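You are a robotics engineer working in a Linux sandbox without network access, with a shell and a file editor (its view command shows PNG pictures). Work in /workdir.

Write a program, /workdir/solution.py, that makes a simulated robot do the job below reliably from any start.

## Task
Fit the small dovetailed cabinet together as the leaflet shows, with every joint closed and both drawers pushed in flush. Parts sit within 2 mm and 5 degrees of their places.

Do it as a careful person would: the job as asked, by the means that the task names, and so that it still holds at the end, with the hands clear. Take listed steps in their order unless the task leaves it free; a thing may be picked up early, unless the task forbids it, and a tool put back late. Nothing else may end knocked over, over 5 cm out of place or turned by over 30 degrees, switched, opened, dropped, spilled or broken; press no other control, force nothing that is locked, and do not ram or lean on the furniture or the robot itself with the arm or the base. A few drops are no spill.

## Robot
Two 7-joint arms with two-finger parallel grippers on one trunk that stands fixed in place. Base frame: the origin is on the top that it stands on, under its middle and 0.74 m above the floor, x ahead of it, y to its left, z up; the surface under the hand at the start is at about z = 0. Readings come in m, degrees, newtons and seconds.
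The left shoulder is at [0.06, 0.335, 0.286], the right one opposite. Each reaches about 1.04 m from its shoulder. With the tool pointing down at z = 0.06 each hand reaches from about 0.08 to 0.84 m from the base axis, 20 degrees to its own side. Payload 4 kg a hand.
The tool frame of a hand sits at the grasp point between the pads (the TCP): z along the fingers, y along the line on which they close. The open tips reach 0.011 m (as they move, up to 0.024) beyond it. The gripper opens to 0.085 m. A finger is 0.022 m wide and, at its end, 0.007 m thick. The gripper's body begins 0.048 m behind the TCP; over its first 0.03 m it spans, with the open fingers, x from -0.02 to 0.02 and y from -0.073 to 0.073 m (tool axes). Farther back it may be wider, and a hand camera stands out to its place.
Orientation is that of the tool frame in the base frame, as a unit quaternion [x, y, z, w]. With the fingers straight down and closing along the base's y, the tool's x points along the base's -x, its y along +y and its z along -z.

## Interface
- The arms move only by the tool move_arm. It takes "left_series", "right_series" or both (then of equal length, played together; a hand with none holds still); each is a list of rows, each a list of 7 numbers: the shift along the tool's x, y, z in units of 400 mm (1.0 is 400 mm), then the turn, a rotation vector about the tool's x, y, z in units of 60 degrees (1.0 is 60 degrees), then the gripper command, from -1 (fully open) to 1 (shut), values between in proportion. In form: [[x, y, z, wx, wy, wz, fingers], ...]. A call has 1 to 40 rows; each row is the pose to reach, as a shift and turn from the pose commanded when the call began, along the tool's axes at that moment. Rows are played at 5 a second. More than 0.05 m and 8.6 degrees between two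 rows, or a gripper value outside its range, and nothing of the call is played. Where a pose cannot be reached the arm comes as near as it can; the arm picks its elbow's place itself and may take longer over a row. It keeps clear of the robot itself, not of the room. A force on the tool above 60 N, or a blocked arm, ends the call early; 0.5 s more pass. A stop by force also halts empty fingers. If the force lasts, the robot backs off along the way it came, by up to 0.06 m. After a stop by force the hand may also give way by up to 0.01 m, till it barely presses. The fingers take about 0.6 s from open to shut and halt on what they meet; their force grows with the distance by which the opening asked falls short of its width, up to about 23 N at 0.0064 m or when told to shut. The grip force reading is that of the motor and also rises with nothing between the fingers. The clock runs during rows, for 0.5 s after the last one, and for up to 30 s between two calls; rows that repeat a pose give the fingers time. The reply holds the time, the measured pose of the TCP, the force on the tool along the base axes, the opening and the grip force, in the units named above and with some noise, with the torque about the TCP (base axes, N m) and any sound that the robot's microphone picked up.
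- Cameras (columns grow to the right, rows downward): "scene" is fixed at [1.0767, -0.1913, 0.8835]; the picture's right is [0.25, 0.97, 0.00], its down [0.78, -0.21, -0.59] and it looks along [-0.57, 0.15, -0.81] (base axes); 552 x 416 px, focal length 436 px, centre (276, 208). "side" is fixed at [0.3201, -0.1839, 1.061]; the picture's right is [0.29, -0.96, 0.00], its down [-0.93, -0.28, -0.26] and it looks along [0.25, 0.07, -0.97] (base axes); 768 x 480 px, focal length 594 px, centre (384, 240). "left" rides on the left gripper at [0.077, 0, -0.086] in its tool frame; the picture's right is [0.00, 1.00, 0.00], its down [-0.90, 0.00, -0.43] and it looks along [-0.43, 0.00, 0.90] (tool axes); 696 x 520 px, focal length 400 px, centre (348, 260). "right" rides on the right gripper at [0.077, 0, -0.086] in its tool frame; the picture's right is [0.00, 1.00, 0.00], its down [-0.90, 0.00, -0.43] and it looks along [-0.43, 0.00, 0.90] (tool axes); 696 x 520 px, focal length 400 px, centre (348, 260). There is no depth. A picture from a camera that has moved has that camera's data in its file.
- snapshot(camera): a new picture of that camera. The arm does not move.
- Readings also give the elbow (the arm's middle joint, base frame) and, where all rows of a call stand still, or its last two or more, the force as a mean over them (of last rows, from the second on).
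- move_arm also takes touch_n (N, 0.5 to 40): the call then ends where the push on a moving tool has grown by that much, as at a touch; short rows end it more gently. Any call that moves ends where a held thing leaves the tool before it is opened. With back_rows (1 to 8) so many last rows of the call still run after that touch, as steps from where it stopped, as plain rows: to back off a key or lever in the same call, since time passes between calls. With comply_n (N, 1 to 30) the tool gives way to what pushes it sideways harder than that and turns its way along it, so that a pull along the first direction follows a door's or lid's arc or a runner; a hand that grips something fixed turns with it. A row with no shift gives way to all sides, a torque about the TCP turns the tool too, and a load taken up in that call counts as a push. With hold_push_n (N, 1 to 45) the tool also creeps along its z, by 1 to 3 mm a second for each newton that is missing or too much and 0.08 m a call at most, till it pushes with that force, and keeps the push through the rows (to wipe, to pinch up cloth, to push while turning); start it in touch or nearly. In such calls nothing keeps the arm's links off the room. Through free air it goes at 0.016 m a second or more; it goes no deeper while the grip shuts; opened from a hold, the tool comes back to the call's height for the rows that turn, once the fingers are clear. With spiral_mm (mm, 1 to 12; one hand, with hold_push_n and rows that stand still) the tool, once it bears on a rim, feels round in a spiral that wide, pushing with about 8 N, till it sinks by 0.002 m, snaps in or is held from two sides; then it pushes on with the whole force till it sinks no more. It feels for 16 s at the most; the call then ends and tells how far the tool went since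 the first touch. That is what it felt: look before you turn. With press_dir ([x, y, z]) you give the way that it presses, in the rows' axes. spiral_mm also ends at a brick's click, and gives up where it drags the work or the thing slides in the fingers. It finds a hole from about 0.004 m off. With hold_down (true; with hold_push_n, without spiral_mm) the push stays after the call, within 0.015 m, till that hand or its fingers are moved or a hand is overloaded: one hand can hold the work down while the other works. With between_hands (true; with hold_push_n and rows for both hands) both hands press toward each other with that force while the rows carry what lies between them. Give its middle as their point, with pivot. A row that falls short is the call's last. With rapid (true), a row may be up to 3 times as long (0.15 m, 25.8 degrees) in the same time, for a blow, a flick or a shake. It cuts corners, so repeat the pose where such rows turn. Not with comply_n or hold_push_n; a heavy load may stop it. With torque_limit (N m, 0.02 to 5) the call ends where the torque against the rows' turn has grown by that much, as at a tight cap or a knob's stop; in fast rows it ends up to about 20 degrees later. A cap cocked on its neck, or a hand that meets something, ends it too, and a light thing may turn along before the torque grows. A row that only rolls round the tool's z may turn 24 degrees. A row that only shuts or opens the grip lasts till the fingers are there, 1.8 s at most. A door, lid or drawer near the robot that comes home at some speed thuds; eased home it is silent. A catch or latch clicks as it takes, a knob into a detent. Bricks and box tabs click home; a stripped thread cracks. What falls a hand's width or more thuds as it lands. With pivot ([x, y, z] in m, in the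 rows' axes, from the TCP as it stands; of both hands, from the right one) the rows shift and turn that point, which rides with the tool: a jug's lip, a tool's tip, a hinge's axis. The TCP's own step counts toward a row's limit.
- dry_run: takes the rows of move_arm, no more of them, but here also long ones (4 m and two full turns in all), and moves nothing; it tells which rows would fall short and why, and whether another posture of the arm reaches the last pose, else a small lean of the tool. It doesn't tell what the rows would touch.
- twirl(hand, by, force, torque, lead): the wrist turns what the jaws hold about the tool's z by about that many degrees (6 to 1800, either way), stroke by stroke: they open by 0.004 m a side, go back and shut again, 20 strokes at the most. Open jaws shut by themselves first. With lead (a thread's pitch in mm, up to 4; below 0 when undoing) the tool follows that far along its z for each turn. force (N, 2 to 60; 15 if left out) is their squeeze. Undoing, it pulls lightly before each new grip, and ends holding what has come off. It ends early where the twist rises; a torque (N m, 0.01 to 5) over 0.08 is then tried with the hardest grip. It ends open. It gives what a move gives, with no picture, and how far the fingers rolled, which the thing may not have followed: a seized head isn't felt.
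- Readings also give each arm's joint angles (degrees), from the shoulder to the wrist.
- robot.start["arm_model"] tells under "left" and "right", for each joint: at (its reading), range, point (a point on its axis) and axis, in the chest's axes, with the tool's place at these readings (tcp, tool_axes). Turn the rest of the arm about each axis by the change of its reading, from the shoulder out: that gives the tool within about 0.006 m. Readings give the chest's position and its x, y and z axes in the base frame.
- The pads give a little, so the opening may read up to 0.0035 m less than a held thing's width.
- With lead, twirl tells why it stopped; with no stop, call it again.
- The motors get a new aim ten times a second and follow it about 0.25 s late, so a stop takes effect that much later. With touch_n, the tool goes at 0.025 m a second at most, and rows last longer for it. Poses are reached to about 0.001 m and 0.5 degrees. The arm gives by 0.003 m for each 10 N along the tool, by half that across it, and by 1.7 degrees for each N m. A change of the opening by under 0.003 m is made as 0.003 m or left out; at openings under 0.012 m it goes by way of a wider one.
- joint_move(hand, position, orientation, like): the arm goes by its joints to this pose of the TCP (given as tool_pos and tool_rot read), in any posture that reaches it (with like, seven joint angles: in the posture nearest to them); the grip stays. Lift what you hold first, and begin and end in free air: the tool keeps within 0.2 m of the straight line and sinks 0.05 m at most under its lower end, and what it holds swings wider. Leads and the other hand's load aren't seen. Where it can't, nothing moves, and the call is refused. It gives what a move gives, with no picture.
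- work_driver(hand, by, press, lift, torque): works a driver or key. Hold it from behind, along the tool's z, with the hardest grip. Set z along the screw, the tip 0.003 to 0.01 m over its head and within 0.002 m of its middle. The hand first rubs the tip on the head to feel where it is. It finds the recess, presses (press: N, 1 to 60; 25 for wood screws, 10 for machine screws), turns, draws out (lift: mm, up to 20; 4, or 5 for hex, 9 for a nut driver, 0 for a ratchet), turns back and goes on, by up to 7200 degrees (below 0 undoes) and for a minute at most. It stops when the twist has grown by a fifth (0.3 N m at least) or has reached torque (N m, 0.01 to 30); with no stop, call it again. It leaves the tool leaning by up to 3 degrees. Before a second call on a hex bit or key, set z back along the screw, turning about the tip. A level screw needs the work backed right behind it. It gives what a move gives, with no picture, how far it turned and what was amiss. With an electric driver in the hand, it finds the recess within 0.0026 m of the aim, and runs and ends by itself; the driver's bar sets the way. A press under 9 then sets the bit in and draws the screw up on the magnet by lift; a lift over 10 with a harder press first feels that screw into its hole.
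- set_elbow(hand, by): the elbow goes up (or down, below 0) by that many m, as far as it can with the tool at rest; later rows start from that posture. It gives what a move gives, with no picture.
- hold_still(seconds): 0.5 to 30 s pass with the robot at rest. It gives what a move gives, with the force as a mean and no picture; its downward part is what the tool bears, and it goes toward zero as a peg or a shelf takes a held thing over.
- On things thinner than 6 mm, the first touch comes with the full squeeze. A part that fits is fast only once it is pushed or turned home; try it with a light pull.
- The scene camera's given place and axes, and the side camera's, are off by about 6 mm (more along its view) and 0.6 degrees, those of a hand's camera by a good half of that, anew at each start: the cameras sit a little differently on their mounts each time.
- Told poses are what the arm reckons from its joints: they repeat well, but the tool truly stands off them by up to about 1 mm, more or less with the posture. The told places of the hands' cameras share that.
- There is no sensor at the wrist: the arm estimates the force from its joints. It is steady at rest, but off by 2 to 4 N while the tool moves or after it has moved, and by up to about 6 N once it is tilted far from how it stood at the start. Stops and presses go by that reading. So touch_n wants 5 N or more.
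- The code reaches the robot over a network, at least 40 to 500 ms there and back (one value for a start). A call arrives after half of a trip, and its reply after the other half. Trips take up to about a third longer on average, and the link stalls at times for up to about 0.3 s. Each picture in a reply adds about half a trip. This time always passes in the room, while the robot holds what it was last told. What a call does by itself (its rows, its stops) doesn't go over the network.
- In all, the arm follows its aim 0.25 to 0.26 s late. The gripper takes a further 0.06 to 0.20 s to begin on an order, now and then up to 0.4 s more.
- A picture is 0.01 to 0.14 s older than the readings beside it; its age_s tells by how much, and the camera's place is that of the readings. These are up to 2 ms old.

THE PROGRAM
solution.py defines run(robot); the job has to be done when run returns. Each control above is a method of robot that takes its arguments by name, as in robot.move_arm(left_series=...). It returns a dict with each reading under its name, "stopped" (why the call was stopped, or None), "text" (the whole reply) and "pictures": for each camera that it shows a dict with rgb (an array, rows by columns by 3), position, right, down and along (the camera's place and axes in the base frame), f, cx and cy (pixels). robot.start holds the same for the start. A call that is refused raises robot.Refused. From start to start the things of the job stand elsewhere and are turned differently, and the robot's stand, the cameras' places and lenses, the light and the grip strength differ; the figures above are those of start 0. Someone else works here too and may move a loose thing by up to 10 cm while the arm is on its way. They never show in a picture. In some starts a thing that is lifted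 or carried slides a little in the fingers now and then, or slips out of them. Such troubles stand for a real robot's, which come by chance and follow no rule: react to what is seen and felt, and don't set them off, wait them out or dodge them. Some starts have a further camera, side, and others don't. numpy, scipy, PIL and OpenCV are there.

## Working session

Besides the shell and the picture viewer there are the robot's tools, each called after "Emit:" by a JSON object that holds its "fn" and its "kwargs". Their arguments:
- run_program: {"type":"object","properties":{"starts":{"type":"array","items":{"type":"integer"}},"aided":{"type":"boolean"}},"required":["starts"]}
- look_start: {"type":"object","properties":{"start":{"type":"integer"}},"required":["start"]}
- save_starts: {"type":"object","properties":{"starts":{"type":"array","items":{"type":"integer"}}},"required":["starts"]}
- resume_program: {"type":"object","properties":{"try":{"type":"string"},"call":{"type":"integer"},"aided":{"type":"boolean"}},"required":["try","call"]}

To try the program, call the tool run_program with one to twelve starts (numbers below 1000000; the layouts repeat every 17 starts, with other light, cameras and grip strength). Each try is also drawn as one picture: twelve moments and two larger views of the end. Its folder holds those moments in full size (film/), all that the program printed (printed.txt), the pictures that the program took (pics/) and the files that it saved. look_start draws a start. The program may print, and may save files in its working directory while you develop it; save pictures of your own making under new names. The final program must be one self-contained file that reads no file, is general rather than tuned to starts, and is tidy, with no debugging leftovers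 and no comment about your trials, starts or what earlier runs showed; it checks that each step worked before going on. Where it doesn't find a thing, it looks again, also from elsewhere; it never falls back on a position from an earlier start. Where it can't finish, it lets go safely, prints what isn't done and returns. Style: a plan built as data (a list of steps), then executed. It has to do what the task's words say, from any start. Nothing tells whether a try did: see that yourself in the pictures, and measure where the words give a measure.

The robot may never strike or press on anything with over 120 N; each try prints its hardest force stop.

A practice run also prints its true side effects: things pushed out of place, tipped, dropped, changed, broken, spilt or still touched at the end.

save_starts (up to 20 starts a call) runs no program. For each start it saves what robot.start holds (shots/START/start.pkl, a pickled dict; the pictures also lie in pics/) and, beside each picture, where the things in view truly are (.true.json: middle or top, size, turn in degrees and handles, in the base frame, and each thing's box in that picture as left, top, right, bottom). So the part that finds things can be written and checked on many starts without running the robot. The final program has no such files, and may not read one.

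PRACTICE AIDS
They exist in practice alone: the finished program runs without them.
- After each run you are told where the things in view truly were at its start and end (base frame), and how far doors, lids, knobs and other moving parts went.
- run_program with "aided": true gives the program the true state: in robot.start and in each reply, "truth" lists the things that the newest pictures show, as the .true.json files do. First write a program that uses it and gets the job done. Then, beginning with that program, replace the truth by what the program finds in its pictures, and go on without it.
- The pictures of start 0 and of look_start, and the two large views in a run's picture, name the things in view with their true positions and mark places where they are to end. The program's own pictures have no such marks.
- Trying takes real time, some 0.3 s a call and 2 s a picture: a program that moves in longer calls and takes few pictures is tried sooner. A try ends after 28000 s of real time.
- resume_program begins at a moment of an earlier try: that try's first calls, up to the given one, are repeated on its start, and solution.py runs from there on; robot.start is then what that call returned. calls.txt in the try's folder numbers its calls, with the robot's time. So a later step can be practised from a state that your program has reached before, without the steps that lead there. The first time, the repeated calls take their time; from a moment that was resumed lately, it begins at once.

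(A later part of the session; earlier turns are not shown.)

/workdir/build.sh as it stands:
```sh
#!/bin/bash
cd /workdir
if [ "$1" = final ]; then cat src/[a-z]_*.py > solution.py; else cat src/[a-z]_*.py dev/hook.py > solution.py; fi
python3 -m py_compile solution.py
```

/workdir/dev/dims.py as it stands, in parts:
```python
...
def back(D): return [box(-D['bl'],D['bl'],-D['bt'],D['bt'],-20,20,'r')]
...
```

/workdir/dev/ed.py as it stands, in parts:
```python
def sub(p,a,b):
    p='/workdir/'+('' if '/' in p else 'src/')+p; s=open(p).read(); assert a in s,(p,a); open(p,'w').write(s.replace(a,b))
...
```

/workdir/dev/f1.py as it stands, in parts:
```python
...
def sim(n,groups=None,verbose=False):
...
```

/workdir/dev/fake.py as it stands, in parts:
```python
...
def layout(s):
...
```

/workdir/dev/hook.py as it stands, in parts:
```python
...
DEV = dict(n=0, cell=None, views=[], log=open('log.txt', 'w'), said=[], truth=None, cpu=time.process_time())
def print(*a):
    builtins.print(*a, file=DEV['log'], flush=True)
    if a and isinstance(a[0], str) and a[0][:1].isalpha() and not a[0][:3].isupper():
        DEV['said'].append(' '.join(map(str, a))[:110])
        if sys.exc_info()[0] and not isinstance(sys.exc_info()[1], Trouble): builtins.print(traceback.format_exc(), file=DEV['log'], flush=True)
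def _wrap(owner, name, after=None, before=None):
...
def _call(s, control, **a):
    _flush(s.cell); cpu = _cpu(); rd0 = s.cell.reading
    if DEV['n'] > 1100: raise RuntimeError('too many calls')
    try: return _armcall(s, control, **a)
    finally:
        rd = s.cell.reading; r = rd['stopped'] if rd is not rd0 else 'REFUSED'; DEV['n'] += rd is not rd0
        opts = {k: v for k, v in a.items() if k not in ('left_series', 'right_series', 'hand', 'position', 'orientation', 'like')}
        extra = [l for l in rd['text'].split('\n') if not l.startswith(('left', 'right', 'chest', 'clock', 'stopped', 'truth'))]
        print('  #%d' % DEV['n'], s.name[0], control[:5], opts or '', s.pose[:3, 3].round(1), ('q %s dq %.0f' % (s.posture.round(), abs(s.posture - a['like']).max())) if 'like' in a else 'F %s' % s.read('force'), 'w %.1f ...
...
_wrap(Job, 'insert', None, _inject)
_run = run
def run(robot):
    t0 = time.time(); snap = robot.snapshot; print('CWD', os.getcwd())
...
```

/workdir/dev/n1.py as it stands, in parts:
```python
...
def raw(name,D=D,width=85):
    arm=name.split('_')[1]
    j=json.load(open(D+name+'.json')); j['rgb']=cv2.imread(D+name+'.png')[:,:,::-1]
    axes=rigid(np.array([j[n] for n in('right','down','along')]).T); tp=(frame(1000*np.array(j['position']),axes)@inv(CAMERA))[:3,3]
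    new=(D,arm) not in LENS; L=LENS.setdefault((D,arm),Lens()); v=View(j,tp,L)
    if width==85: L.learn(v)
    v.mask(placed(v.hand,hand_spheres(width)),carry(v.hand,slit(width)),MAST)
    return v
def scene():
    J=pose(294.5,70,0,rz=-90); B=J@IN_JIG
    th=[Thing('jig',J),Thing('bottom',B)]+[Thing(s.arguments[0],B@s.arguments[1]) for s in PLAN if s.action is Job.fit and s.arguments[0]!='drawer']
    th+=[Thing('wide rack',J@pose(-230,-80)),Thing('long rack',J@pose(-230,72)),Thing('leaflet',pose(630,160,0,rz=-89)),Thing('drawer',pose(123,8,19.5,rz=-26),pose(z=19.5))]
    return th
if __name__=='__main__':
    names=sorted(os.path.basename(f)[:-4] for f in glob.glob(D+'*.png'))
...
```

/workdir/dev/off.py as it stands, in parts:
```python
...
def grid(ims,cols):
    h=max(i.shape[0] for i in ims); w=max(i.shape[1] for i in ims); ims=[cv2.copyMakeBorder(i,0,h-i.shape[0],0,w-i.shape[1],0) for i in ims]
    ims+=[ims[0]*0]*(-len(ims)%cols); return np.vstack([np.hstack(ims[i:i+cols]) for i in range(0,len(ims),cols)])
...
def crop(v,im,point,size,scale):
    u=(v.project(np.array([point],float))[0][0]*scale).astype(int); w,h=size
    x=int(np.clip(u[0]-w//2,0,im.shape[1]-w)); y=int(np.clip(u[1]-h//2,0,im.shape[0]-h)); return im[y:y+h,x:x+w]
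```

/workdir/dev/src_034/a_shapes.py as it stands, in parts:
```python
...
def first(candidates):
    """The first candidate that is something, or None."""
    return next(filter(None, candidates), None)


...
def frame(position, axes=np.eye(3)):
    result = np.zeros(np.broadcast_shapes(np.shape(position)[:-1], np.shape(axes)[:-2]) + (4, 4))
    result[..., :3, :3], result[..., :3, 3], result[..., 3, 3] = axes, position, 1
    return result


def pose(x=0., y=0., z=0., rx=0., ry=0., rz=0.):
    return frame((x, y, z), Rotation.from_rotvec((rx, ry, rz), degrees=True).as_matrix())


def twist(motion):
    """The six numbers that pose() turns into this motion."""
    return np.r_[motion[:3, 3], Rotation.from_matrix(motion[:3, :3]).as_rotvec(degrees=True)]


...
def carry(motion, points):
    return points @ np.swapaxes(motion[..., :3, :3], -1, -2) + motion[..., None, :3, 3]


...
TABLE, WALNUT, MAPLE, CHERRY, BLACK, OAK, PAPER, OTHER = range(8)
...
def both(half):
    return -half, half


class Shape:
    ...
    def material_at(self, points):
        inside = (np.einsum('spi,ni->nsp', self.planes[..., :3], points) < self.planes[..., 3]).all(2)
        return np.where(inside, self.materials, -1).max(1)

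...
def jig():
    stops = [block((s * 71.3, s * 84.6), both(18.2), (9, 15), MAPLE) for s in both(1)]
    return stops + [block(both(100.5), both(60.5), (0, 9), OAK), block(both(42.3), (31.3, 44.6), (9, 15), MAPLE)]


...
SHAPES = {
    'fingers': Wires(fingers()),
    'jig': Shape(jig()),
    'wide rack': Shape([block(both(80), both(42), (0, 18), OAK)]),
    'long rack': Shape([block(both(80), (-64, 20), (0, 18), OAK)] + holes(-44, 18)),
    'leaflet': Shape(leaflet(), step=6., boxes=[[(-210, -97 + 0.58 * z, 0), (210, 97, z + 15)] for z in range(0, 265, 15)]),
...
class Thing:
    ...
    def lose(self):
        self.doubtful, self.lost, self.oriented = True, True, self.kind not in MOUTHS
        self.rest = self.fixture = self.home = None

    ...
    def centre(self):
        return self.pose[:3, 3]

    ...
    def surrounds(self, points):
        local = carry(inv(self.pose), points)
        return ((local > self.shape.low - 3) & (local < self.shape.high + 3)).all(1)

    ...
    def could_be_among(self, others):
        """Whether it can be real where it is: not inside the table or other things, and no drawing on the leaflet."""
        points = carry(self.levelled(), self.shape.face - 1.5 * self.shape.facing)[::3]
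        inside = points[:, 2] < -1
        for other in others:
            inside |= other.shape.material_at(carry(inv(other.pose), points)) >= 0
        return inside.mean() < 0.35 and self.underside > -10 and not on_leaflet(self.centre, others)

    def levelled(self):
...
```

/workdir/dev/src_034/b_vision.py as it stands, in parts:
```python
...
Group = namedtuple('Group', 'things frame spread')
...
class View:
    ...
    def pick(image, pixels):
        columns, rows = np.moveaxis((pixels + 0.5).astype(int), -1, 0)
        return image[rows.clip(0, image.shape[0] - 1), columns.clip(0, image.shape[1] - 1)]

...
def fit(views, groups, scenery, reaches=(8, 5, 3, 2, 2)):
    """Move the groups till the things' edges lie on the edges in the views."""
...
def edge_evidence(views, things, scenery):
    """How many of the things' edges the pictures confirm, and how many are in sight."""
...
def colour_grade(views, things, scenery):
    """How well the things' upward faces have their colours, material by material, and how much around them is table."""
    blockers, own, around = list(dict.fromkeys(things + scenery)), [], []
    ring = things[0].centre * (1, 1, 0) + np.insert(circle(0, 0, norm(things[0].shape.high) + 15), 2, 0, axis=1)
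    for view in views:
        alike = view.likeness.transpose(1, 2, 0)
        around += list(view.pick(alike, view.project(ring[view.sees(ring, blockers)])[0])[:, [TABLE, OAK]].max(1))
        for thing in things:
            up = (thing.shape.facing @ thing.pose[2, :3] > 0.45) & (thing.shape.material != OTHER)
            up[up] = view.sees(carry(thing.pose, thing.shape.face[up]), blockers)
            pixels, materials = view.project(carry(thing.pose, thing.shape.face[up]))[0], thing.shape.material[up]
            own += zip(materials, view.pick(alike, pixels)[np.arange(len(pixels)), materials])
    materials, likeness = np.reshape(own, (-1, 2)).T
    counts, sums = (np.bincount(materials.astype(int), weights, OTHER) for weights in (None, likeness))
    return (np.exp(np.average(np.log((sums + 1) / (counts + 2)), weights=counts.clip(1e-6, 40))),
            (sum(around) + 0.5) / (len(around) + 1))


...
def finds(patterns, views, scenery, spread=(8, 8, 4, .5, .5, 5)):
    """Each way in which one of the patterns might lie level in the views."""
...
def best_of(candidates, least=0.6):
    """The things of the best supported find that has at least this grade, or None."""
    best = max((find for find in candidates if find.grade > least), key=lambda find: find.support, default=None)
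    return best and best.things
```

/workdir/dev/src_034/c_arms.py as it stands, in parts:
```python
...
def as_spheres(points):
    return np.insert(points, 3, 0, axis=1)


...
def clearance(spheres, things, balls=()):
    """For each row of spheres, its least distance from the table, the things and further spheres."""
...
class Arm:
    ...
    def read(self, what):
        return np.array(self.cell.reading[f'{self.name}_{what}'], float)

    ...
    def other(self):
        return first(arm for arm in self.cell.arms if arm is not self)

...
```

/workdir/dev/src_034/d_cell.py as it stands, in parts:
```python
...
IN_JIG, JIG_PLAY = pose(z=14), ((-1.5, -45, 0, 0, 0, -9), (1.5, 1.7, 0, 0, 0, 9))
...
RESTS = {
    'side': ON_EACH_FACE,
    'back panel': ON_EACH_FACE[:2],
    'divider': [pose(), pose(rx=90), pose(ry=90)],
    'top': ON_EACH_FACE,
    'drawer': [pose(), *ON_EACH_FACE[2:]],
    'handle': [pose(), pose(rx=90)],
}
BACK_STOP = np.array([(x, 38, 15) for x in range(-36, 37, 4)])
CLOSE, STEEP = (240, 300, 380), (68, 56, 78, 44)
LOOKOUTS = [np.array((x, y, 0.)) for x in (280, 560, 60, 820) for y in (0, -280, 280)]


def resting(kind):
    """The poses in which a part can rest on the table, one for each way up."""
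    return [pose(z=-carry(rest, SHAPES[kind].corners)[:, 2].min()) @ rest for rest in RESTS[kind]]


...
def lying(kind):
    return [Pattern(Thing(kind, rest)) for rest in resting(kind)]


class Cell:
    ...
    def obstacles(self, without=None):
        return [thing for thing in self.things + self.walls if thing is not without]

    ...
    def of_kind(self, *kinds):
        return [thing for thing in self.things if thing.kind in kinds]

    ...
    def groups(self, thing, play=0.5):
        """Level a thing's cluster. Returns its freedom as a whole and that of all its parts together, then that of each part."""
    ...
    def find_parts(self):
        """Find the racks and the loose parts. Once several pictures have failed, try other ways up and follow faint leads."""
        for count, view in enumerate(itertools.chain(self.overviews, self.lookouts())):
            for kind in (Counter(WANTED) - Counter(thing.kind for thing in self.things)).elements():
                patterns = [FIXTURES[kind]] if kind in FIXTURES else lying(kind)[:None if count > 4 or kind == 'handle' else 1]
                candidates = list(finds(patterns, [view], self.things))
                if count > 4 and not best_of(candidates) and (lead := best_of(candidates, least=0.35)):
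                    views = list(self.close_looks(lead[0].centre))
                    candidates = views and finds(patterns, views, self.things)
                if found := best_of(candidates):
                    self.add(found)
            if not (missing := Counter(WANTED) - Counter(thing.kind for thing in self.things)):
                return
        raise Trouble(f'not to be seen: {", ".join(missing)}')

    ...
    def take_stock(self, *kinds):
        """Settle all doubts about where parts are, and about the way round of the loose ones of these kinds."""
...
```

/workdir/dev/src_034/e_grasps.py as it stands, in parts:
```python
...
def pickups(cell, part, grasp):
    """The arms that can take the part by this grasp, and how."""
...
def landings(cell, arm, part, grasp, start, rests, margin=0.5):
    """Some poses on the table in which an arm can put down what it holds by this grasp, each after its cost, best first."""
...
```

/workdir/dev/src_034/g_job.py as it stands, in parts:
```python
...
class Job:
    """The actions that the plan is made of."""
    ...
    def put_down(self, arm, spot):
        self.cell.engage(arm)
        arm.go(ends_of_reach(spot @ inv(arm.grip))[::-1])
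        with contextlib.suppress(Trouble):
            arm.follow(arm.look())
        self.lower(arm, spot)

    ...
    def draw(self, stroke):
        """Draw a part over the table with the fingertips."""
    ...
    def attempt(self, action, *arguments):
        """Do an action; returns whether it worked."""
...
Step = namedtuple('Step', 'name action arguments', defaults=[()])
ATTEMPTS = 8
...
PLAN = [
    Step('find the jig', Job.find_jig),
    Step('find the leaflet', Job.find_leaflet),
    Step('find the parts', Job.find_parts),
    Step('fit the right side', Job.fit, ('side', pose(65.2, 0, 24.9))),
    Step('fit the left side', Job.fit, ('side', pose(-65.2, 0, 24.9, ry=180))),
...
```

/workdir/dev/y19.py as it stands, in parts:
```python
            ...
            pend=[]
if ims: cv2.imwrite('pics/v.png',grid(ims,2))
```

```bash
cd /workdir && cat dev/ed.py && python3 - <<'E'
exec(open('/workdir/dev/ed.py').read())
sub('d_cell.py','''    'handle': [pose(), pose(rx=90)],
}
''','''    'handle': [pose(), pose(rx=90)],
}
# Ways up in which no part is put down, but in which one may end after a fall: on its knob, or on its back.
TUMBLES = {
    'drawer': [pose(ry=lean) @ pose(rx=90) for lean in both(30)] + [pose(rx=90 + lean) for lean in (42.5, -42.5, 0)],
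    'handle': [pose(rx=180)],
}
''')
sub('d_cell.py','''def resting(kind):
    """The poses in which a part can rest on the table, one for each way up."""
    return [pose(z=-carry(rest, SHAPES[kind].corners)[:, 2].min()) @ rest for rest in RESTS[kind]]
''','''def resting(kind, ways_up=RESTS):
    """The poses in which a part can rest on the table, one for each way up."""
    return [pose(z=-carry(rest, SHAPES[kind].corners)[:, 2].min()) @ rest for rest in ways_up.get(kind, ())]
''')
sub('d_cell.py','''for rest in resting(kind)]

''','''for rest in resting(kind) + resting(kind, TUMBLES)]

''')
sub('d_cell.py','''[:None if count > 4 or kind == 'handle' else 1]''','''[:None if count > 4 else 1 + (kind == 'handle')]''')
sub('a_shapes.py','''        for other in others:
            inside |= other.shape.material_at(carry(inv(other.pose), points)) >= 0
''','''        for other in others:
            inside |= other.shape.material_at(carry(inv(other.pose), points)) >= 0
            inside |= other.kind == self.kind and norm(other.centre - self.centre) < 1.5 * self.shape.high.min()
''')
E
python3 dev/n1.py
```

```text
def sub(p,a,b):
    p='/workdir/'+('' if '/' in p else 'src/')+p; s=open(p).read(); assert a in s,(p,a); open(p,'w').write(s.replace(a,b))
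def cut(p,a,b,new):
    p='/workdir/'+('' if '/' in p else 'src/')+p; s=open(p).read(); i=s.index(a); j=s.index(b,i+1) if b else len(s); open(p,'w').write(s[:i]+new+s[j:])
('257_left', '262_left') level -1.1 0.31 [ 85. -16.  14.] up [ 0. -0.  1.] under -6.0 35s
('257_left', '262_left') level -1.2 0.37 [175.  57.  31.] up [ 0.49  0.87 -0.  ] under 1.1 35s
('257_left', '262_left') askew -1.0 0.37 [175.  57.  31.] up [ 0.49  0.87 -0.  ] under 1.1 35s
('257_left', '262_left') askew -1.1 0.37 [175.  57.  31.] up [ 0.49  0.87 -0.  ] under 1.1 35s
('266_left',) level 4.8 0.71 [176.  56.  30.] up [ 0.5   0.87 -0.  ] under 0.7 3s
('266_left',) level 4.8 0.71 [176.  56.  30.] up [ 0.5   0.87 -0.  ] under 0.7 3s
('269_left',) level 4.6 0.69 [177.  55.  31.] up [ 0.5   0.87 -0.  ] under 1.8 2s
('269_left',) level 4.6 0.69 [177.  55.  32.] up [ 0.5   0.87 -0.  ] under 2.3 2s
('294_right', '298_right') level 4.4 0.65 [176.  55.  29.] up [ 0.49  0.87 -0.  ] under -0.2 16s
('294_right', '298_right') level 4.3 0.65 [176.  55.  29.] up [ 0.49  0.87 -0.  ] under -0.2 16s
('294_right', '298_right') askew 4.0 0.66 [176.  55.  29.] up [ 0.49  0.87 -0.  ] under -0.2 16s
('294_right', '298_right') askew 4.0 0.66 [176.  55.  29.] up [ 0.49  0.87 -0.  ] under -0.2 16s
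('320_right', '324_right') level 5.5 0.57 [177.  54.  29.] up [-0.5   0.87  0.  ] under -0.1 38s
('320_right', '324_right') level 4.4 0.54 [176.  55.  30.] up [-0.5   0.87  0.01] under 0.7 38s
('320_right', '324_right') askew 4.2 0.55 [176.  55.  30.] up [-0.5   0.87  0.01] under 0.6 38s
('320_right', '324_right') askew 3.8 0.54 [177.  55.  30.] up [-0.5   0.87  0.02] under 0.2 38s
```

```bash
cd /workdir && cat > dev/n3.py <<'E'
import sys
exec(open('/workdir/dev/n1.py').read().split("if __name__")[0])
names=sorted(os.path.basename(f)[:-4] for f in glob.glob(D+'*.png'))
for arm in('left','right'):
    for n in [n for n in names if n.endswith(arm)][:2]: v=raw(n); v.likeness
th=scene(); th[-1].pose=pose(118,8,19.5,rz=-26)
vs=[raw(n) for n in('294_right','298_right')]
part=best_of(finds(lying('drawer')[5:7],vs,th),least=.3)[0]; print(part.centre,part.pose[:3,:3])
ims=[]
for n in('257_left','262_left','294_right','298_right','320_right','324_right'):
    v=raw(n); p=copy.copy(part); fit([v],[Group([p],frame(p.centre),(4,4,2,.5,.5,3))],th)
    q=copy.copy(p); q.pose=q.pose@pose(ry=180)
    print(n,np.round(edge_evidence([v],[p],th),1),np.round(colour_grade([v],[p],th),2),'mirror',np.round(edge_evidence([v],[q],th),1),np.round(colour_grade([v],[q],th),2))
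    ims.append(crop(v,draw(v,[p],2,th+[p]),p.centre,(440,440),2))
cv2.imwrite('pics/v.png',grid(ims,3))
E
python3 dev/n3.py
```

```text
[176.09  54.51  29.16] [[ 0.38 -0.22 -0.9 ]
 [-0.78  0.44 -0.44]
 [ 0.49  0.87 -0.  ]]
257_left [13.1 19.9] [0.37 0.83] mirror [10.2 17.1] [0.46 0.83]
262_left [13.9 17.1] [0.58 0.88] mirror [13.  20.1] [0.28 0.88]
294_right [0.  0.5] [0.5 0.5] mirror [0.  0.5] [0.5 0.5]
298_right [15.  17.3] [0.53 0.8 ] mirror [14.3 20.3] [0.24 0.8 ]
320_right [13.5 17.9] [0.5  0.81] mirror [12.5 16.7] [0.6  0.81]
324_right [12.4 16.1] [0.43 0.71] mirror [11.3 15.7] [0.59 0.71]
```

View /workdir/pics/v.png

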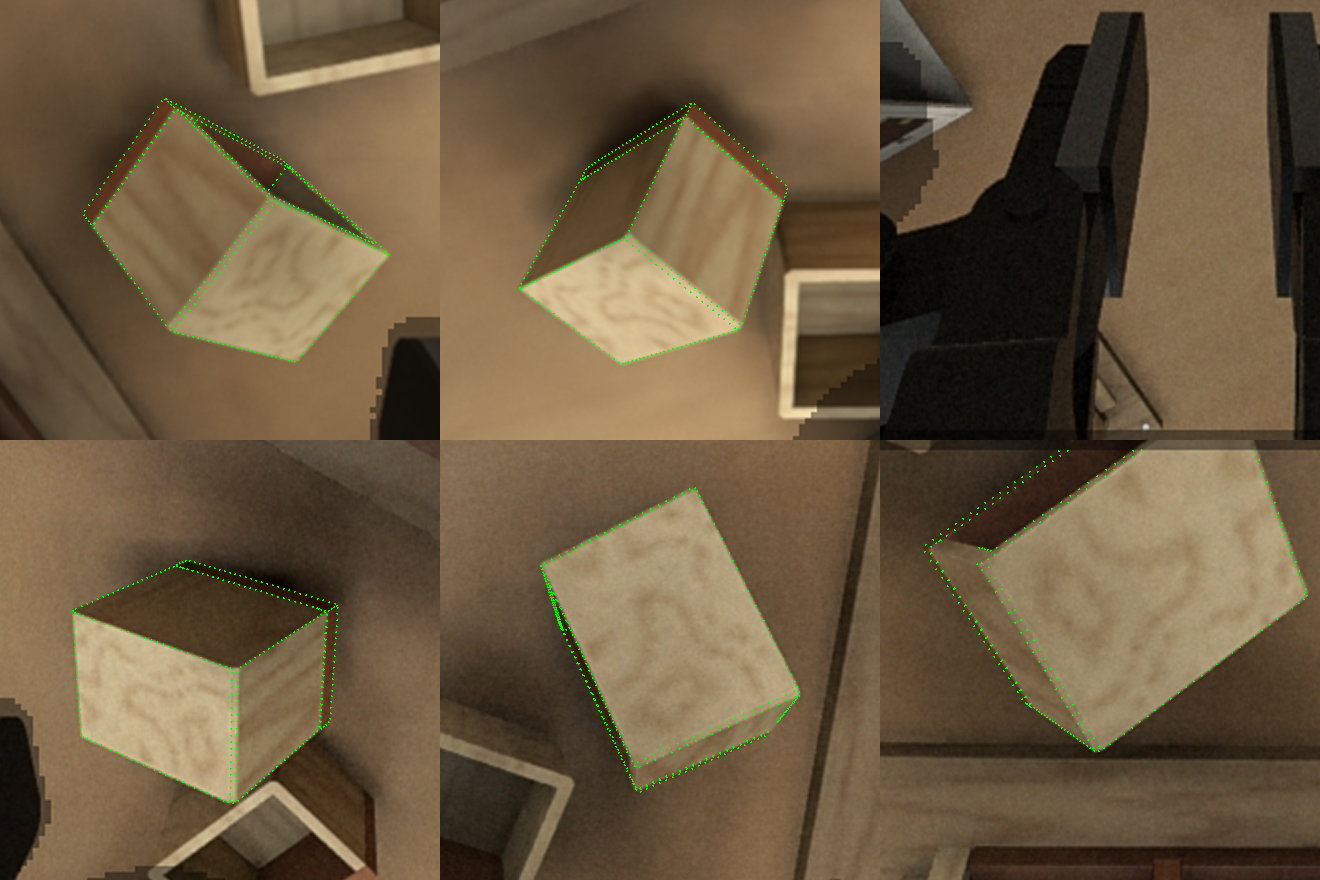

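```bash
cd /workdir && python3 - <<'E'
exec(open('/workdir/dev/ed.py').read())
sub('b_vision.py','''            up = (thing.shape.facing @ thing.pose[2, :3] > 0.45) & (thing.shape.material != OTHER)
''','''            rise = thing.shape.facing @ thing.pose[2, :3]
            up = (rise > (0.45 if thing.kind == 'leaflet' else 0.6)) & (thing.shape.material != OTHER)
''')
E
cat > dev/n4.py <<'E'
"""Planner only: a part lies in some way up near the cabinet; can it be brought home?"""
import sys
argv=sys.argv[1:]; sys.argv=['x']
exec(open('/workdir/dev/f1.py').read())
FULL=list(PLAN); _fj=None
def case(n,kind,k,seed):
    rnd=np.random.default_rng(seed); groups=layout(n); J=groups[0][0].pose; B=J@IN_JIG
    fits=[s for s in FULL if s.action is Job.fit]; idx=next(i for i,s in enumerate(fits) if s.arguments[0]==kind)
    allp=[t for g in groups for t in g]; used=[]
    def setup(job):
        c=job.cell
        for s in fits[:idx]:
            p=next(t for t in c.things if t.kind==s.arguments[0] and t.home is None); p.pose,p.home,p.fixture,p.rest,p.oriented=B@s.arguments[1],s.arguments[1],c.jig,None,True
        ps=c.of_kind(kind); p=ps[0]
        for o in ps[1:]: c.things.remove(o)
        rest=(resting(kind)+resting(kind,TUMBLES))[k]; p.fixture=None; p.oriented=True
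        for _ in range(999):
            a=rnd.uniform(0,360); r=rnd.uniform(90,230); xy=(J@pose(rz=a)@pose(x=r))[:2,3]; p.pose,p.rest=pose(*xy,rz=rnd.uniform(0,360))@rest,rest
            pts=carry(p.pose,p.shape.corners)+(0,0,8)
            if clearance(as_spheres(np.vstack([pts,p.centre+8*Z])),c.obstacles(p),c.stand)>3 and not c.jig.surrounds(p.centre*(1,1,0)): break
        print_(kind,k,'at',p.centre.round()[:2],end=' ')
    PLAN[:]=[FULL[0],Step('setup',setup),fits[idx]]
    sim(n,groups)
print_=P; ATTEMPTS=2
kind=argv[0]
for k in map(int,argv[1].split(',')):
    for seed in range(int(argv[2])): case([11,0,5,7,1,8,16,9][(seed+k)%8],kind,k,100*k+seed+int(argv[3]) if len(argv)>3 else 100*k+seed)
E
export OMP_NUM_THREADS=1; (timeout 560 python3 dev/n4.py drawer 5,6,7,8,9 3 > /tmp/a.txt 2>&1 &  (python3 dev/n1.py > /tmp/c.txt 2>&1; timeout 400 python3 dev/n4.py handle 2 6 > /tmp/b.txt 2>&1) ; wait); cat /tmp/c.txt /tmp/a.txt /tmp/b.txt | cut -c1-330
```

```text
('257_left', '262_left') level 9.1 0.65 [175.  57.  31.] up [ 0.49  0.87 -0.  ] under 1.1 35s
('257_left', '262_left') level 8.9 0.64 [175.  57.  31.] up [ 0.49  0.87 -0.  ] under 1.2 35s
('257_left', '262_left') askew 8.3 0.65 [175.  57.  31.] up [ 0.49  0.87 -0.  ] under 1.1 35s
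('257_left', '262_left') askew 8.3 0.65 [175.  57.  31.] up [ 0.49  0.87 -0.  ] under 1.1 35s
('266_left',) level 4.8 0.71 [176.  56.  30.] up [ 0.5   0.87 -0.  ] under 0.7 3s
('266_left',) level 4.8 0.71 [176.  56.  30.] up [ 0.5   0.87 -0.  ] under 0.7 3s
('269_left',) level 5.2 0.74 [177.  55.  31.] up [ 0.5   0.87 -0.  ] under 1.8 3s
('269_left',) level 5.2 0.73 [177.  55.  32.] up [ 0.5   0.87 -0.  ] under 2.3 3s
('294_right', '298_right') level 8.1 0.87 [176.  55.  29.] up [ 0.49  0.87 -0.  ] under -0.2 16s
('294_right', '298_right') level 8.0 0.86 [176.  54.  29.] up [ 0.5   0.87 -0.  ] under -0.1 16s
('294_right', '298_right') askew 7.3 0.87 [176.  55.  29.] up [ 0.49  0.87 -0.  ] under -0.2 16s
('294_right', '298_right') askew 7.3 0.87 [176.  55.  29.] up [ 0.49  0.87 -0.  ] under -0.2 16s
('320_right', '324_right') level 10.4 0.72 [177.  54.  29.] up [-0.5   0.87  0.  ] under -0.1 39s
('320_right', '324_right') level 8.8 0.68 [176.  55.  30.] up [-0.5   0.87  0.01] under 0.7 39s
('320_right', '324_right') askew 8.1 0.69 [176.  55.  30.] up [-0.5   0.87  0.01] under 0.6 39s
('320_right', '324_right') askew 8.0 0.68 [177.  55.  30.] up [-0.5   0.87  0.02] under 0.2 39s
drawer 5 at [503. 180.] 8 HAND draw:l74 draw:r28 W 39 28s []
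drawer 5 at [ 341. -109.] 16 HAND draw:r52 draw:l23 W 35 25s []
drawer 5 at [455. -21.] 9 HAND draw:r44 draw:l24 W 38 25s []
drawer 6 at [433.  49.] 16 HAND draw:r44 draw:l22 W 35 25s []
drawer 6 at [265.  29.] 9 HAND draw:l83 draw:r29 W 39 27s []
drawer 6 at [235. -81.] 11 HAND draw:l82 draw:r33 W 39 28s []
drawer 7 at [471.  75.] 9 HAND draw:r34 draw:l30 W 40 26s []
drawer 7 at [ 191. -128.] 11 draw:r76 Trouble: the right arm does not reach. HAND draw:l59 draw:r22 W 44 33s []
drawer 7 at [635. -85.] 0 HAND draw:r32 draw:l27 W 38 30s []
drawer 8 at [196.  84.] 11 draw:r32 PUT draw:r48 W 40 8s []
drawer 8 at [645. 110.] 0 draw:l55 PUT draw:l67 W 41 8s []
drawer 8 at [ 243. -127.] 5 draw:r45 PUT draw:r57 W 41 9s []
drawer 9 at [633. 213.] 0 HAND draw:l60 draw:r26 W 41 31s []
drawer 9 at [109. -85.] 5 draw:r40 PUT draw:r60 W 42 10s []
drawer 9 at [ 368. -142.] 7 draw:r36 PUT draw:r45 W 44 15s []
handle 2 at [ 99. 130.] 5 HAND hand:r56 hand:l30 W 39 16s []
handle 2 at [305. -35.] 7 HAND hand:r54 hand:l23 W 37 14s []
handle 2 at [320.  57.] 1 HAND hand:r60 hand:l33 W 46 15s []
handle 2 at [ 607. -141.] 8 HAND hand:r56 hand:l24 W 40 14s []
handle 2 at [435.  56.] 16 HAND hand:r55 hand:l24 W 37 15s []
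handle 2 at [278. -32.] 9 HAND hand:r47 hand:l25 W 37 16s []
```

```bash
cd /workdir && python3 - <<'E'
exec(open('/workdir/dev/ed.py').read())
sub('dev/hook.py','_run = run\n','''def _tumble(r, job):
    if not 600000 <= DEV['start'] < 700000: return
    cell, k = job.cell, DEV['start'] // 1000 % 6
    chains = {'handle': [[1, 2], [1, 2], [1, 2], [1, 2], [1], [1, 2]][k], 'top': [[], [], [1], [], [2, 5], []][k]}
    todo = [(cell.of_kind(kind)[0], chain) for kind, chain in chains.items()]
    todo += list(zip(cell.of_kind('drawer'), [([2, 5], [8]), ([3, 6], [9]), ([2, 6], []), ([1, 4, 7], []), ([3, 5], [1]), ([1, 4], [2, 5])][k]))
    for part, chain in todo:
        rests = resting(part.kind) + resting(part.kind, TUMBLES)
        for index in chain:
            try:
                cell.take_stock(part.kind)
                for pickup in distinct(pickup for grasp in grasps(part) for pickup in pickups(cell, part, grasp)) + distinct((pickup for grasp in grasps(part)[::-1][::5] for pickup in pickups(cell, part, grasp)), 60):
                    if landing := first(landings(cell, pickup.arm, part, pickup.grasp, pickup.posture, [rests[index]])):
                        job.pick(pickup); job.put_down(pickup.arm, landing[1]); print('TUMBLED', part.kind, index, twist(landing[1])); break
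                else: print('TUMBLE impossible', part.kind, index); break
            except Trouble as e:
                print('TUMBLE trouble', e); job.attempt(Job.recover); break
    for part, chain in todo:
        if chain:
            part.lose(); part.origin = None; part.pose = frame((*part.centre[:2] + np.random.default_rng(k).normal(0, 20, 2), 15))
    print('TUMBLE done'); DEV['said'].append('|')
    job.attempt(Job.recover)
_wrap(Job, 'find_parts', _tumble)
_run = run
''')
sub('dev/hook.py',"DEV['n'] > 1100","DEV['n'] > 1500")
E
./build.sh && cat dev/s2.sh
```

```text
#!/bin/bash
# very compact story
grep -v "^  #\|hunt\|LENS\|CWD\|^     \|SEATED\|INSPECT\|WITNESS\|ORIENT\|PUSHED\|FOUND \[\|recover" /workdir/runs/$1/log.txt | sed 's/array//g; s/  */ /g' | cut -c1-${2:-110}
```

Emit:
{"fn": "run_program", "kwargs": {"starts": [600000,601001,602002,603003,604004,605005,606006,607007,608008,609009,610010,611011], "aided": true}}

```text
start 600000: the program ran to its end; ended at 776 s after 401 calls; force stops 0; side effects: none; picture: runs/036_start600000/film.png
truly, at the start (base frame, m): cabinet top middle [0.387, -0.19, 0.005], turned 30.0 degrees; cabinet side middle [0.215, 0.255, 0.036], turned 90.0 degrees; small drawer middle [0.171, -0.126, 0.02], turned -110.0 degrees; cabinet side middle [0.215, 0.145, 0.036], turned -90.0 degrees; small drawer middle [0.457, -0.307, 0.02], turned -17.0 degrees; divider middle [0.215, 0.2, 0.029], turned -90.0 degrees; back panel middle [0.367, 0.2, 0.028], turned -90.0 degrees; cabinet handle middle [0.276, 0.333, 0.015], turned -65.0 degrees; leaflet middle [0.607, -0.152, 0.133], turned -90.0 degrees; cabinet bottom middle [0.295, -0.03, 0.014], turned -90.0 degrees
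truly, at the end (base frame, m): cabinet top middle [0.295, -0.03, 0.064], turned -89.0 degrees; cabinet side middle [0.294, 0.035, 0.039], turned 91.0 degrees; small drawer middle [0.283, -0.063, 0.039], turned -89.0 degrees; cabinet side middle [0.296, -0.096, 0.039], turned -89.0 degrees; small drawer middle [0.283, 0.001, 0.039], turned -89.0 degrees; divider middle [0.289, -0.031, 0.039], turned -89.0 degrees; back panel middle [0.316, -0.031, 0.039], turned -89.0 degrees; cabinet handle middle [0.295, -0.031, 0.077], turned -89.0 degrees
real 1329 cpu 151 ['|', 'The cabinet is together.']

start 601001: the program ran to its end; ended at 1077 s after 493 calls; force stops 0; side effects: none; picture: runs/036_start601001/film.png
truly, at the start (base frame, m): cabinet top middle [0.632, 0.143, 0.005], turned 161.0 degrees; cabinet side middle [0.245, -0.035, 0.036], turned 180.0 degrees; small drawer middle [0.639, -0.089, 0.02], turned 141.0 degrees; cabinet side middle [0.355, -0.035, 0.036], turned 0.0 degrees; small drawer middle [0.809, -0.163, 0.02], turned 99.0 degrees; divider middle [0.3, -0.035, 0.029], turned 0.0 degrees; back panel middle [0.3, 0.117, 0.028], turned 0.0 degrees; cabinet handle middle [0.198, 0.071, 0.015], turned -100.0 degrees; leaflet middle [0.58, 0.358, 0.133], turned 3.0 degrees; cabinet bottom middle [0.53, 0.045, 0.014], turned 0.0 degrees
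truly, at the end (base frame, m): cabinet top middle [0.53, 0.045, 0.064], turned 0.0 degrees; cabinet side middle [0.465, 0.044, 0.039], turned -180.0 degrees; small drawer middle [0.497, 0.034, 0.039], turned 0.0 degrees; cabinet side middle [0.596, 0.045, 0.039], turned 0.0 degrees; small drawer middle [0.562, 0.034, 0.039], turned 1.0 degrees; divider middle [0.53, 0.039, 0.039], turned 0.0 degrees; back panel middle [0.531, 0.067, 0.039], turned 0.0 degrees; cabinet handle middle [0.53, 0.045, 0.077], turned 1.0 degrees
real 1784 cpu 225 ['|', 'Trouble: the drawer slipped out of the right hand.', 'Trouble: the drawer slipped out of the right hand.', 'Trouble: the drawer slipped out of the right hand.', 'The cabinet is together.']

start 602002: the program ran to its end; ended at 810 s after 393 calls; force stops 0; side effects: none; picture: runs/036_start602002/film.png
truly, at the start (base frame, m): cabinet top middle [0.341, -0.291, 0.005], turned -176.0 degrees; cabinet side middle [0.165, 0.255, 0.036], turned 90.0 degrees; small drawer middle [0.345, 0.053, 0.02], turned 98.0 degrees; cabinet side middle [0.165, 0.145, 0.036], turned -90.0 degrees; small drawer middle [0.111, 0.049, 0.02], turned 96.0 degrees; divider middle [0.165, 0.2, 0.029], turned -90.0 degrees; back panel middle [0.317, 0.2, 0.028], turned -90.0 degrees; cabinet handle middle [0.394, 0.161, 0.015], turned -85.0 degrees; leaflet middle [0.562, 0.001, 0.133], turned -87.0 degrees; cabinet bottom middle [0.245, -0.03, 0.014], turned -90.0 degrees
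truly, at the end (base frame, m): cabinet top middle [0.245, -0.03, 0.064], turned -90.0 degrees; cabinet side middle [0.245, 0.035, 0.039], turned 90.0 degrees; small drawer middle [0.233, 0.002, 0.039], turned -89.0 degrees; cabinet side middle [0.245, -0.095, 0.039], turned -90.0 degrees; small drawer middle [0.234, -0.063, 0.039], turned -90.0 degrees; divider middle [0.24, -0.03, 0.039], turned -90.0 degrees; back panel middle [0.267, -0.03, 0.039], turned -90.0 degrees; cabinet handle middle [0.245, -0.03, 0.077], turned -90.0 degrees
real 1547 cpu 198 ['|', 'The cabinet is together.']

start 603003: the program ran to its end; ended at 747 s after 322 calls; force stops 0; side effects: none; picture: runs/036_start603003/film.png
truly, at the start (base frame, m): cabinet top middle [0.131, 0.063, 0.005], turned -75.0 degrees; cabinet side middle [0.215, 0.405, 0.036], turned 90.0 degrees; small drawer middle [0.402, 0.122, 0.02], turned 67.0 degrees; cabinet side middle [0.215, 0.295, 0.036], turned -90.0 degrees; small drawer middle [0.231, -0.208, 0.02], turned 8.0 degrees; divider middle [0.215, 0.35, 0.029], turned -90.0 degrees; back panel middle [0.367, 0.35, 0.028], turned -90.0 degrees; cabinet handle middle [0.268, 0.399, 0.015], turned 96.0 degrees; leaflet middle [0.579, 0.035, 0.133], turned -91.0 degrees; cabinet bottom middle [0.295, 0.12, 0.014], turned -90.0 degrees
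truly, at the end (base frame, m): cabinet top middle [0.294, 0.12, 0.064], turned -90.0 degrees; cabinet side middle [0.294, 0.185, 0.039], turned 90.0 degrees; small drawer middle [0.282, 0.088, 0.039], turned -90.0 degrees; cabinet side middle [0.294, 0.055, 0.039], turned -90.0 degrees; small drawer middle [0.283, 0.152, 0.039], turned -90.0 degrees; divider middle [0.289, 0.12, 0.039], turned -90.0 degrees; back panel middle [0.316, 0.12, 0.039], turned -90.0 degrees; cabinet handle middle [0.294, 0.12, 0.077], turned 90.0 degrees
real 1364 cpu 171 ['|', 'The cabinet is together.']

start 604004: the program ran to its end; ended at 1275 s after 582 calls; force stops 0; side effects: none; picture: runs/036_start604004/film.png
truly, at the start (base frame, m): cabinet top middle [0.343, -0.21, 0.005], turned -169.0 degrees; cabinet side middle [0.215, 0.355, 0.036], turned 90.0 degrees; small drawer middle [0.123, 0.008, 0.02], turned -26.0 degrees; cabinet side middle [0.215, 0.245, 0.036], turned -90.0 degrees; small drawer middle [0.192, -0.099, 0.02], turned -54.0 degrees; divider middle [0.215, 0.3, 0.029], turned -90.0 degrees; back panel middle [0.367, 0.3, 0.028], turned -90.0 degrees; cabinet handle middle [0.427, 0.115, 0.015], turned -56.0 degrees; leaflet middle [0.63, 0.16, 0.133], turned -89.0 degrees; cabinet bottom middle [0.295, 0.07, 0.014], turned -90.0 degrees
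truly, at the end (base frame, m): cabinet top middle [0.296, 0.07, 0.064], turned -90.0 degrees; cabinet side middle [0.296, 0.135, 0.039], turned 90.0 degrees; small drawer middle [0.282, 0.037, 0.039], turned -90.0 degrees; cabinet side middle [0.296, 0.005, 0.039], turned -90.0 degrees; small drawer middle [0.283, 0.101, 0.039], turned -90.0 degrees; divider middle [0.29, 0.07, 0.039], turned -90.0 degrees; back panel middle [0.317, 0.069, 0.039], turned -90.0 degrees; cabinet handle middle [0.296, 0.07, 0.077], turned -90.0 degrees
real 2181 cpu 438 ['|', 'Trouble: the side slipped out of the right hand.', 'Trouble: the side slipped out of the right hand.', 'Trouble: the top slipped out of the left hand.', 'Trouble: the left hand met something: stopped in row 8 (left hand): the force on the tool changed by as much a', 'The cabinet is together.']

start 605005: the program ran to its end; ended at 1022 s after 448 calls; force stops 0; side effects: none; picture: runs/036_start605005/film.png
truly, at the start (base frame, m): cabinet top middle [0.236, -0.146, 0.005], turned -162.0 degrees; cabinet side middle [0.265, 0.355, 0.036], turned 90.0 degrees; small drawer middle [0.197, -0.012, 0.02], turned -25.0 degrees; cabinet side middle [0.265, 0.245, 0.036], turned -90.0 degrees; small drawer middle [0.461, 0.019, 0.02], turned 79.0 degrees; divider middle [0.265, 0.3, 0.029], turned -90.0 degrees; back panel middle [0.417, 0.3, 0.028], turned -90.0 degrees; cabinet handle middle [0.47, 0.166, 0.015], turned -173.0 degrees; leaflet middle [0.658, 0.045, 0.133], turned -93.0 degrees; cabinet bottom middle [0.345, 0.07, 0.014], turned -90.0 degrees
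truly, at the end (base frame, m): cabinet top middle [0.345, 0.071, 0.064], turned -91.0 degrees; cabinet side middle [0.346, 0.135, 0.039], turned 90.0 degrees; small drawer middle [0.334, 0.102, 0.039], turned -90.0 degrees; cabinet side middle [0.345, 0.005, 0.039], turned -90.0 degrees; small drawer middle [0.333, 0.038, 0.039], turned -90.0 degrees; divider middle [0.34, 0.07, 0.039], turned -91.0 degrees; back panel middle [0.367, 0.07, 0.039], turned -90.0 degrees; cabinet handle middle [0.345, 0.071, 0.077], turned -91.0 degrees
real 1715 cpu 210 ['|', 'Trouble: the top slipped out of the right hand.', 'The cabinet is together.']

start 606006: the program ran to its end; ended at 823 s after 394 calls; force stops 0; side effects: none; picture: runs/036_start606006/film.png
truly, at the start (base frame, m): cabinet top middle [0.206, -0.044, 0.005], turned -151.0 degrees; cabinet side middle [0.755, 0.035, 0.036], turned 0.0 degrees; small drawer middle [0.29, -0.16, 0.02], turned -71.0 degrees; cabinet side middle [0.645, 0.035, 0.036], turned -180.0 degrees; small drawer middle [0.223, 0.136, 0.02], turned -152.0 degrees; divider middle [0.7, 0.035, 0.029], turned -180.0 degrees; back panel middle [0.7, -0.117, 0.028], turned -180.0 degrees; cabinet handle middle [0.631, 0.107, 0.015], turned 171.0 degrees; leaflet middle [0.59, -0.329, 0.133], turned -179.0 degrees; cabinet bottom middle [0.47, -0.045, 0.014], turned -180.0 degrees
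truly, at the end (base frame, m): cabinet top middle [0.47, -0.045, 0.064], turned 180.0 degrees; cabinet side middle [0.535, -0.045, 0.039], turned 0.0 degrees; small drawer middle [0.502, -0.033, 0.039], turned 180.0 degrees; cabinet side middle [0.404, -0.044, 0.039], turned 180.0 degrees; small drawer middle [0.437, -0.033, 0.039], turned -180.0 degrees; divider middle [0.47, -0.039, 0.039], turned 180.0 degrees; back panel middle [0.469, -0.067, 0.039], turned 180.0 degrees; cabinet handle middle [0.47, -0.045, 0.077], turned 180.0 degrees
real 1558 cpu 216 ['|', 'The cabinet is together.']

start 607007: the program ran to its end; ended at 1004 s after 453 calls; force stops 0; side effects: none; picture: runs/036_start607007/film.png
truly, at the start (base frame, m): cabinet top middle [0.293, -0.15, 0.005], turned 42.0 degrees; cabinet side middle [0.165, 0.305, 0.036], turned 90.0 degrees; small drawer middle [0.166, -0.302, 0.02], turned 163.0 degrees; cabinet side middle [0.165, 0.195, 0.036], turned -90.0 degrees; small drawer middle [0.135, -0.113, 0.02], turned -159.0 degrees; divider middle [0.165, 0.25, 0.029], turned -90.0 degrees; back panel middle [0.317, 0.25, 0.028], turned -90.0 degrees; cabinet handle middle [0.137, -0.019, 0.015], turned -44.0 degrees; leaflet middle [0.582, 0.021, 0.133], turned -90.0 degrees; cabinet bottom middle [0.245, 0.02, 0.014], turned -90.0 degrees
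truly, at the end (base frame, m): cabinet top middle [0.245, 0.021, 0.064], turned -91.0 degrees; cabinet side middle [0.246, 0.086, 0.039], turned 90.0 degrees; small drawer middle [0.234, 0.053, 0.039], turned -90.0 degrees; cabinet side middle [0.244, -0.044, 0.039], turned -90.0 degrees; small drawer middle [0.233, -0.012, 0.039], turned -90.0 degrees; divider middle [0.24, 0.021, 0.039], turned -90.0 degrees; back panel middle [0.267, 0.021, 0.039], turned -91.0 degrees; cabinet handle middle [0.245, 0.021, 0.077], turned -91.0 degrees
real 1819 cpu 270 ['|', 'Trouble: the top is not where it was seen.', 'Trouble: the top slipped out of the right hand.', 'The cabinet is together.']

start 608008: the program did not end by itself; ended at 236 s after 81 calls; force stops 0; side effects: none; picture: runs/036_start608008/film.png
truly, at the start (base frame, m): cabinet top middle [0.074, -0.19, 0.005], turned 118.0 degrees; cabinet side middle [0.215, 0.255, 0.036], turned 90.0 degrees; small drawer middle [0.17, 0.007, 0.02], turned -40.0 degrees; cabinet side middle [0.215, 0.145, 0.036], turned -90.0 degrees; small drawer middle [0.389, 0.055, 0.02], turned -146.0 degrees; divider middle [0.215, 0.2, 0.029], turned -90.0 degrees; back panel middle [0.367, 0.2, 0.028], turned -90.0 degrees; cabinet handle middle [0.151, 0.171, 0.015], turned -68.0 degrees; leaflet middle [0.612, 0.007, 0.133], turned -85.0 degrees; cabinet bottom middle [0.295, -0.03, 0.014], turned -90.0 degrees
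truly, at the end (base frame, m): cabinet top middle [0.074, -0.19, 0.005], turned 118.0 degrees; cabinet side middle [0.215, 0.255, 0.036], turned 90.0 degrees; small drawer middle [0.17, 0.007, 0.02], turned -40.0 degrees; cabinet side middle [0.215, 0.145, 0.036], turned -90.0 degrees; small drawer middle [0.481, 0.36, 0.029], turned 29.0 degrees; divider middle [0.215, 0.2, 0.029], turned -90.0 degrees; back panel middle [0.367, 0.2, 0.028], turned -90.0 degrees; cabinet handle middle [0.151, 0.171, 0.015], turned -68.0 degrees; cabinet bottom middle [0.295, -0.03, 0.014], turned -90.0 degrees

start 609009: the program ran to its end; ended at 703 s after 338 calls; force stops 0; side effects: none; picture: runs/036_start609009/film.png
truly, at the start (base frame, m): cabinet top middle [0.015, -0.149, 0.005], turned -123.0 degrees; cabinet side middle [0.115, 0.255, 0.036], turned 90.0 degrees; small drawer middle [0.384, -0.295, 0.02], turned 138.0 degrees; cabinet side middle [0.115, 0.145, 0.036], turned -90.0 degrees; small drawer middle [0.186, -0.167, 0.02], turned 70.0 degrees; divider middle [0.115, 0.2, 0.029], turned -90.0 degrees; back panel middle [0.267, 0.2, 0.028], turned -90.0 degrees; cabinet handle middle [0.222, 0.09, 0.015], turned -165.0 degrees; leaflet middle [0.499, 0.002, 0.133], turned -97.0 degrees; cabinet bottom middle [0.195, -0.03, 0.014], turned -90.0 degrees
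truly, at the end (base frame, m): cabinet top middle [0.195, -0.03, 0.064], turned -90.0 degrees; cabinet side middle [0.195, 0.036, 0.039], turned 90.0 degrees; small drawer middle [0.182, 0.002, 0.039], turned -90.0 degrees; cabinet side middle [0.195, -0.095, 0.039], turned -90.0 degrees; small drawer middle [0.183, -0.062, 0.039], turned -90.0 degrees; divider middle [0.189, -0.03, 0.039], turned -90.0 degrees; back panel middle [0.217, -0.03, 0.039], turned -90.0 degrees; cabinet handle middle [0.195, -0.03, 0.077], turned -90.0 degrees
real 1115 cpu 116 ['|', 'The cabinet is together.']

start 610010: the program did not end by itself; ended at 234 s after 91 calls; force stops 0; side effects: none; picture: runs/036_start610010/film.png
truly, at the start (base frame, m): cabinet top middle [0.319, -0.148, 0.005], turned -1.0 degrees; cabinet side middle [0.265, 0.355, 0.036], turned 90.0 degrees; small drawer middle [0.244, -0.32, 0.02], turned -127.0 degrees; cabinet side middle [0.265, 0.245, 0.036], turned -90.0 degrees; small drawer middle [0.181, -0.22, 0.02], turned -55.0 degrees; divider middle [0.265, 0.3, 0.029], turned -90.0 degrees; back panel middle [0.417, 0.3, 0.028], turned -90.0 degrees; cabinet handle middle [0.43, 0.018, 0.009], turned -53.0 degrees; leaflet middle [0.644, 0.032, 0.133], turned -100.0 degrees; cabinet bottom middle [0.345, 0.07, 0.014], turned -90.0 degrees
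truly, at the end (base frame, m): cabinet top middle [0.319, -0.148, 0.005], turned -1.0 degrees; cabinet side middle [0.265, 0.355, 0.036], turned 90.0 degrees; small drawer middle [0.244, -0.32, 0.02], turned -127.0 degrees; cabinet side middle [0.265, 0.245, 0.036], turned -90.0 degrees; small drawer middle [0.66, -0.36, 0.029], turned -120.0 degrees; divider middle [0.265, 0.3, 0.029], turned -90.0 degrees; back panel middle [0.417, 0.3, 0.028], turned -90.0 degrees; cabinet handle middle [0.43, 0.018, 0.009], turned -53.0 degrees; cabinet bottom middle [0.345, 0.07, 0.014], turned -90.0 degrees; leaflet middle [0.644, 0.032, 0.133], turned -100.0 degrees

start 611011: the program ran to its end; ended at 855 s after 400 calls; force stops 0; side effects: none; picture: runs/036_start611011/film.png
truly, at the start (base frame, m): cabinet top middle [0.118, -0.128, 0.005], turned -119.0 degrees; cabinet side middle [0.165, 0.255, 0.036], turned 90.0 degrees; small drawer middle [0.338, -0.22, 0.02], turned 99.0 degrees; cabinet side middle [0.165, 0.145, 0.036], turned -90.0 degrees; small drawer middle [0.184, -0.267, 0.02], turned -96.0 degrees; divider middle [0.165, 0.2, 0.029], turned -90.0 degrees; back panel middle [0.317, 0.2, 0.028], turned -90.0 degrees; cabinet handle middle [0.087, -0.095, 0.015], turned -113.0 degrees; leaflet middle [0.546, -0.076, 0.133], turned -98.0 degrees; cabinet bottom middle [0.245, -0.03, 0.014], turned -90.0 degrees
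truly, at the end (base frame, m): cabinet top middle [0.245, -0.03, 0.064], turned -90.0 degrees; cabinet side middle [0.246, 0.035, 0.039], turned 90.0 degrees; small drawer middle [0.233, 0.003, 0.039], turned -90.0 degrees; cabinet side middle [0.245, -0.095, 0.039], turned -90.0 degrees; small drawer middle [0.233, -0.062, 0.039], turned -90.0 degrees; divider middle [0.239, -0.03, 0.039], turned -90.0 degrees; back panel middle [0.267, -0.03, 0.039], turned -90.0 degrees; cabinet handle middle [0.245, -0.03, 0.077], turned -90.0 degrees
real 1704 cpu 283 ['|', 'The cabinet is together.']
```

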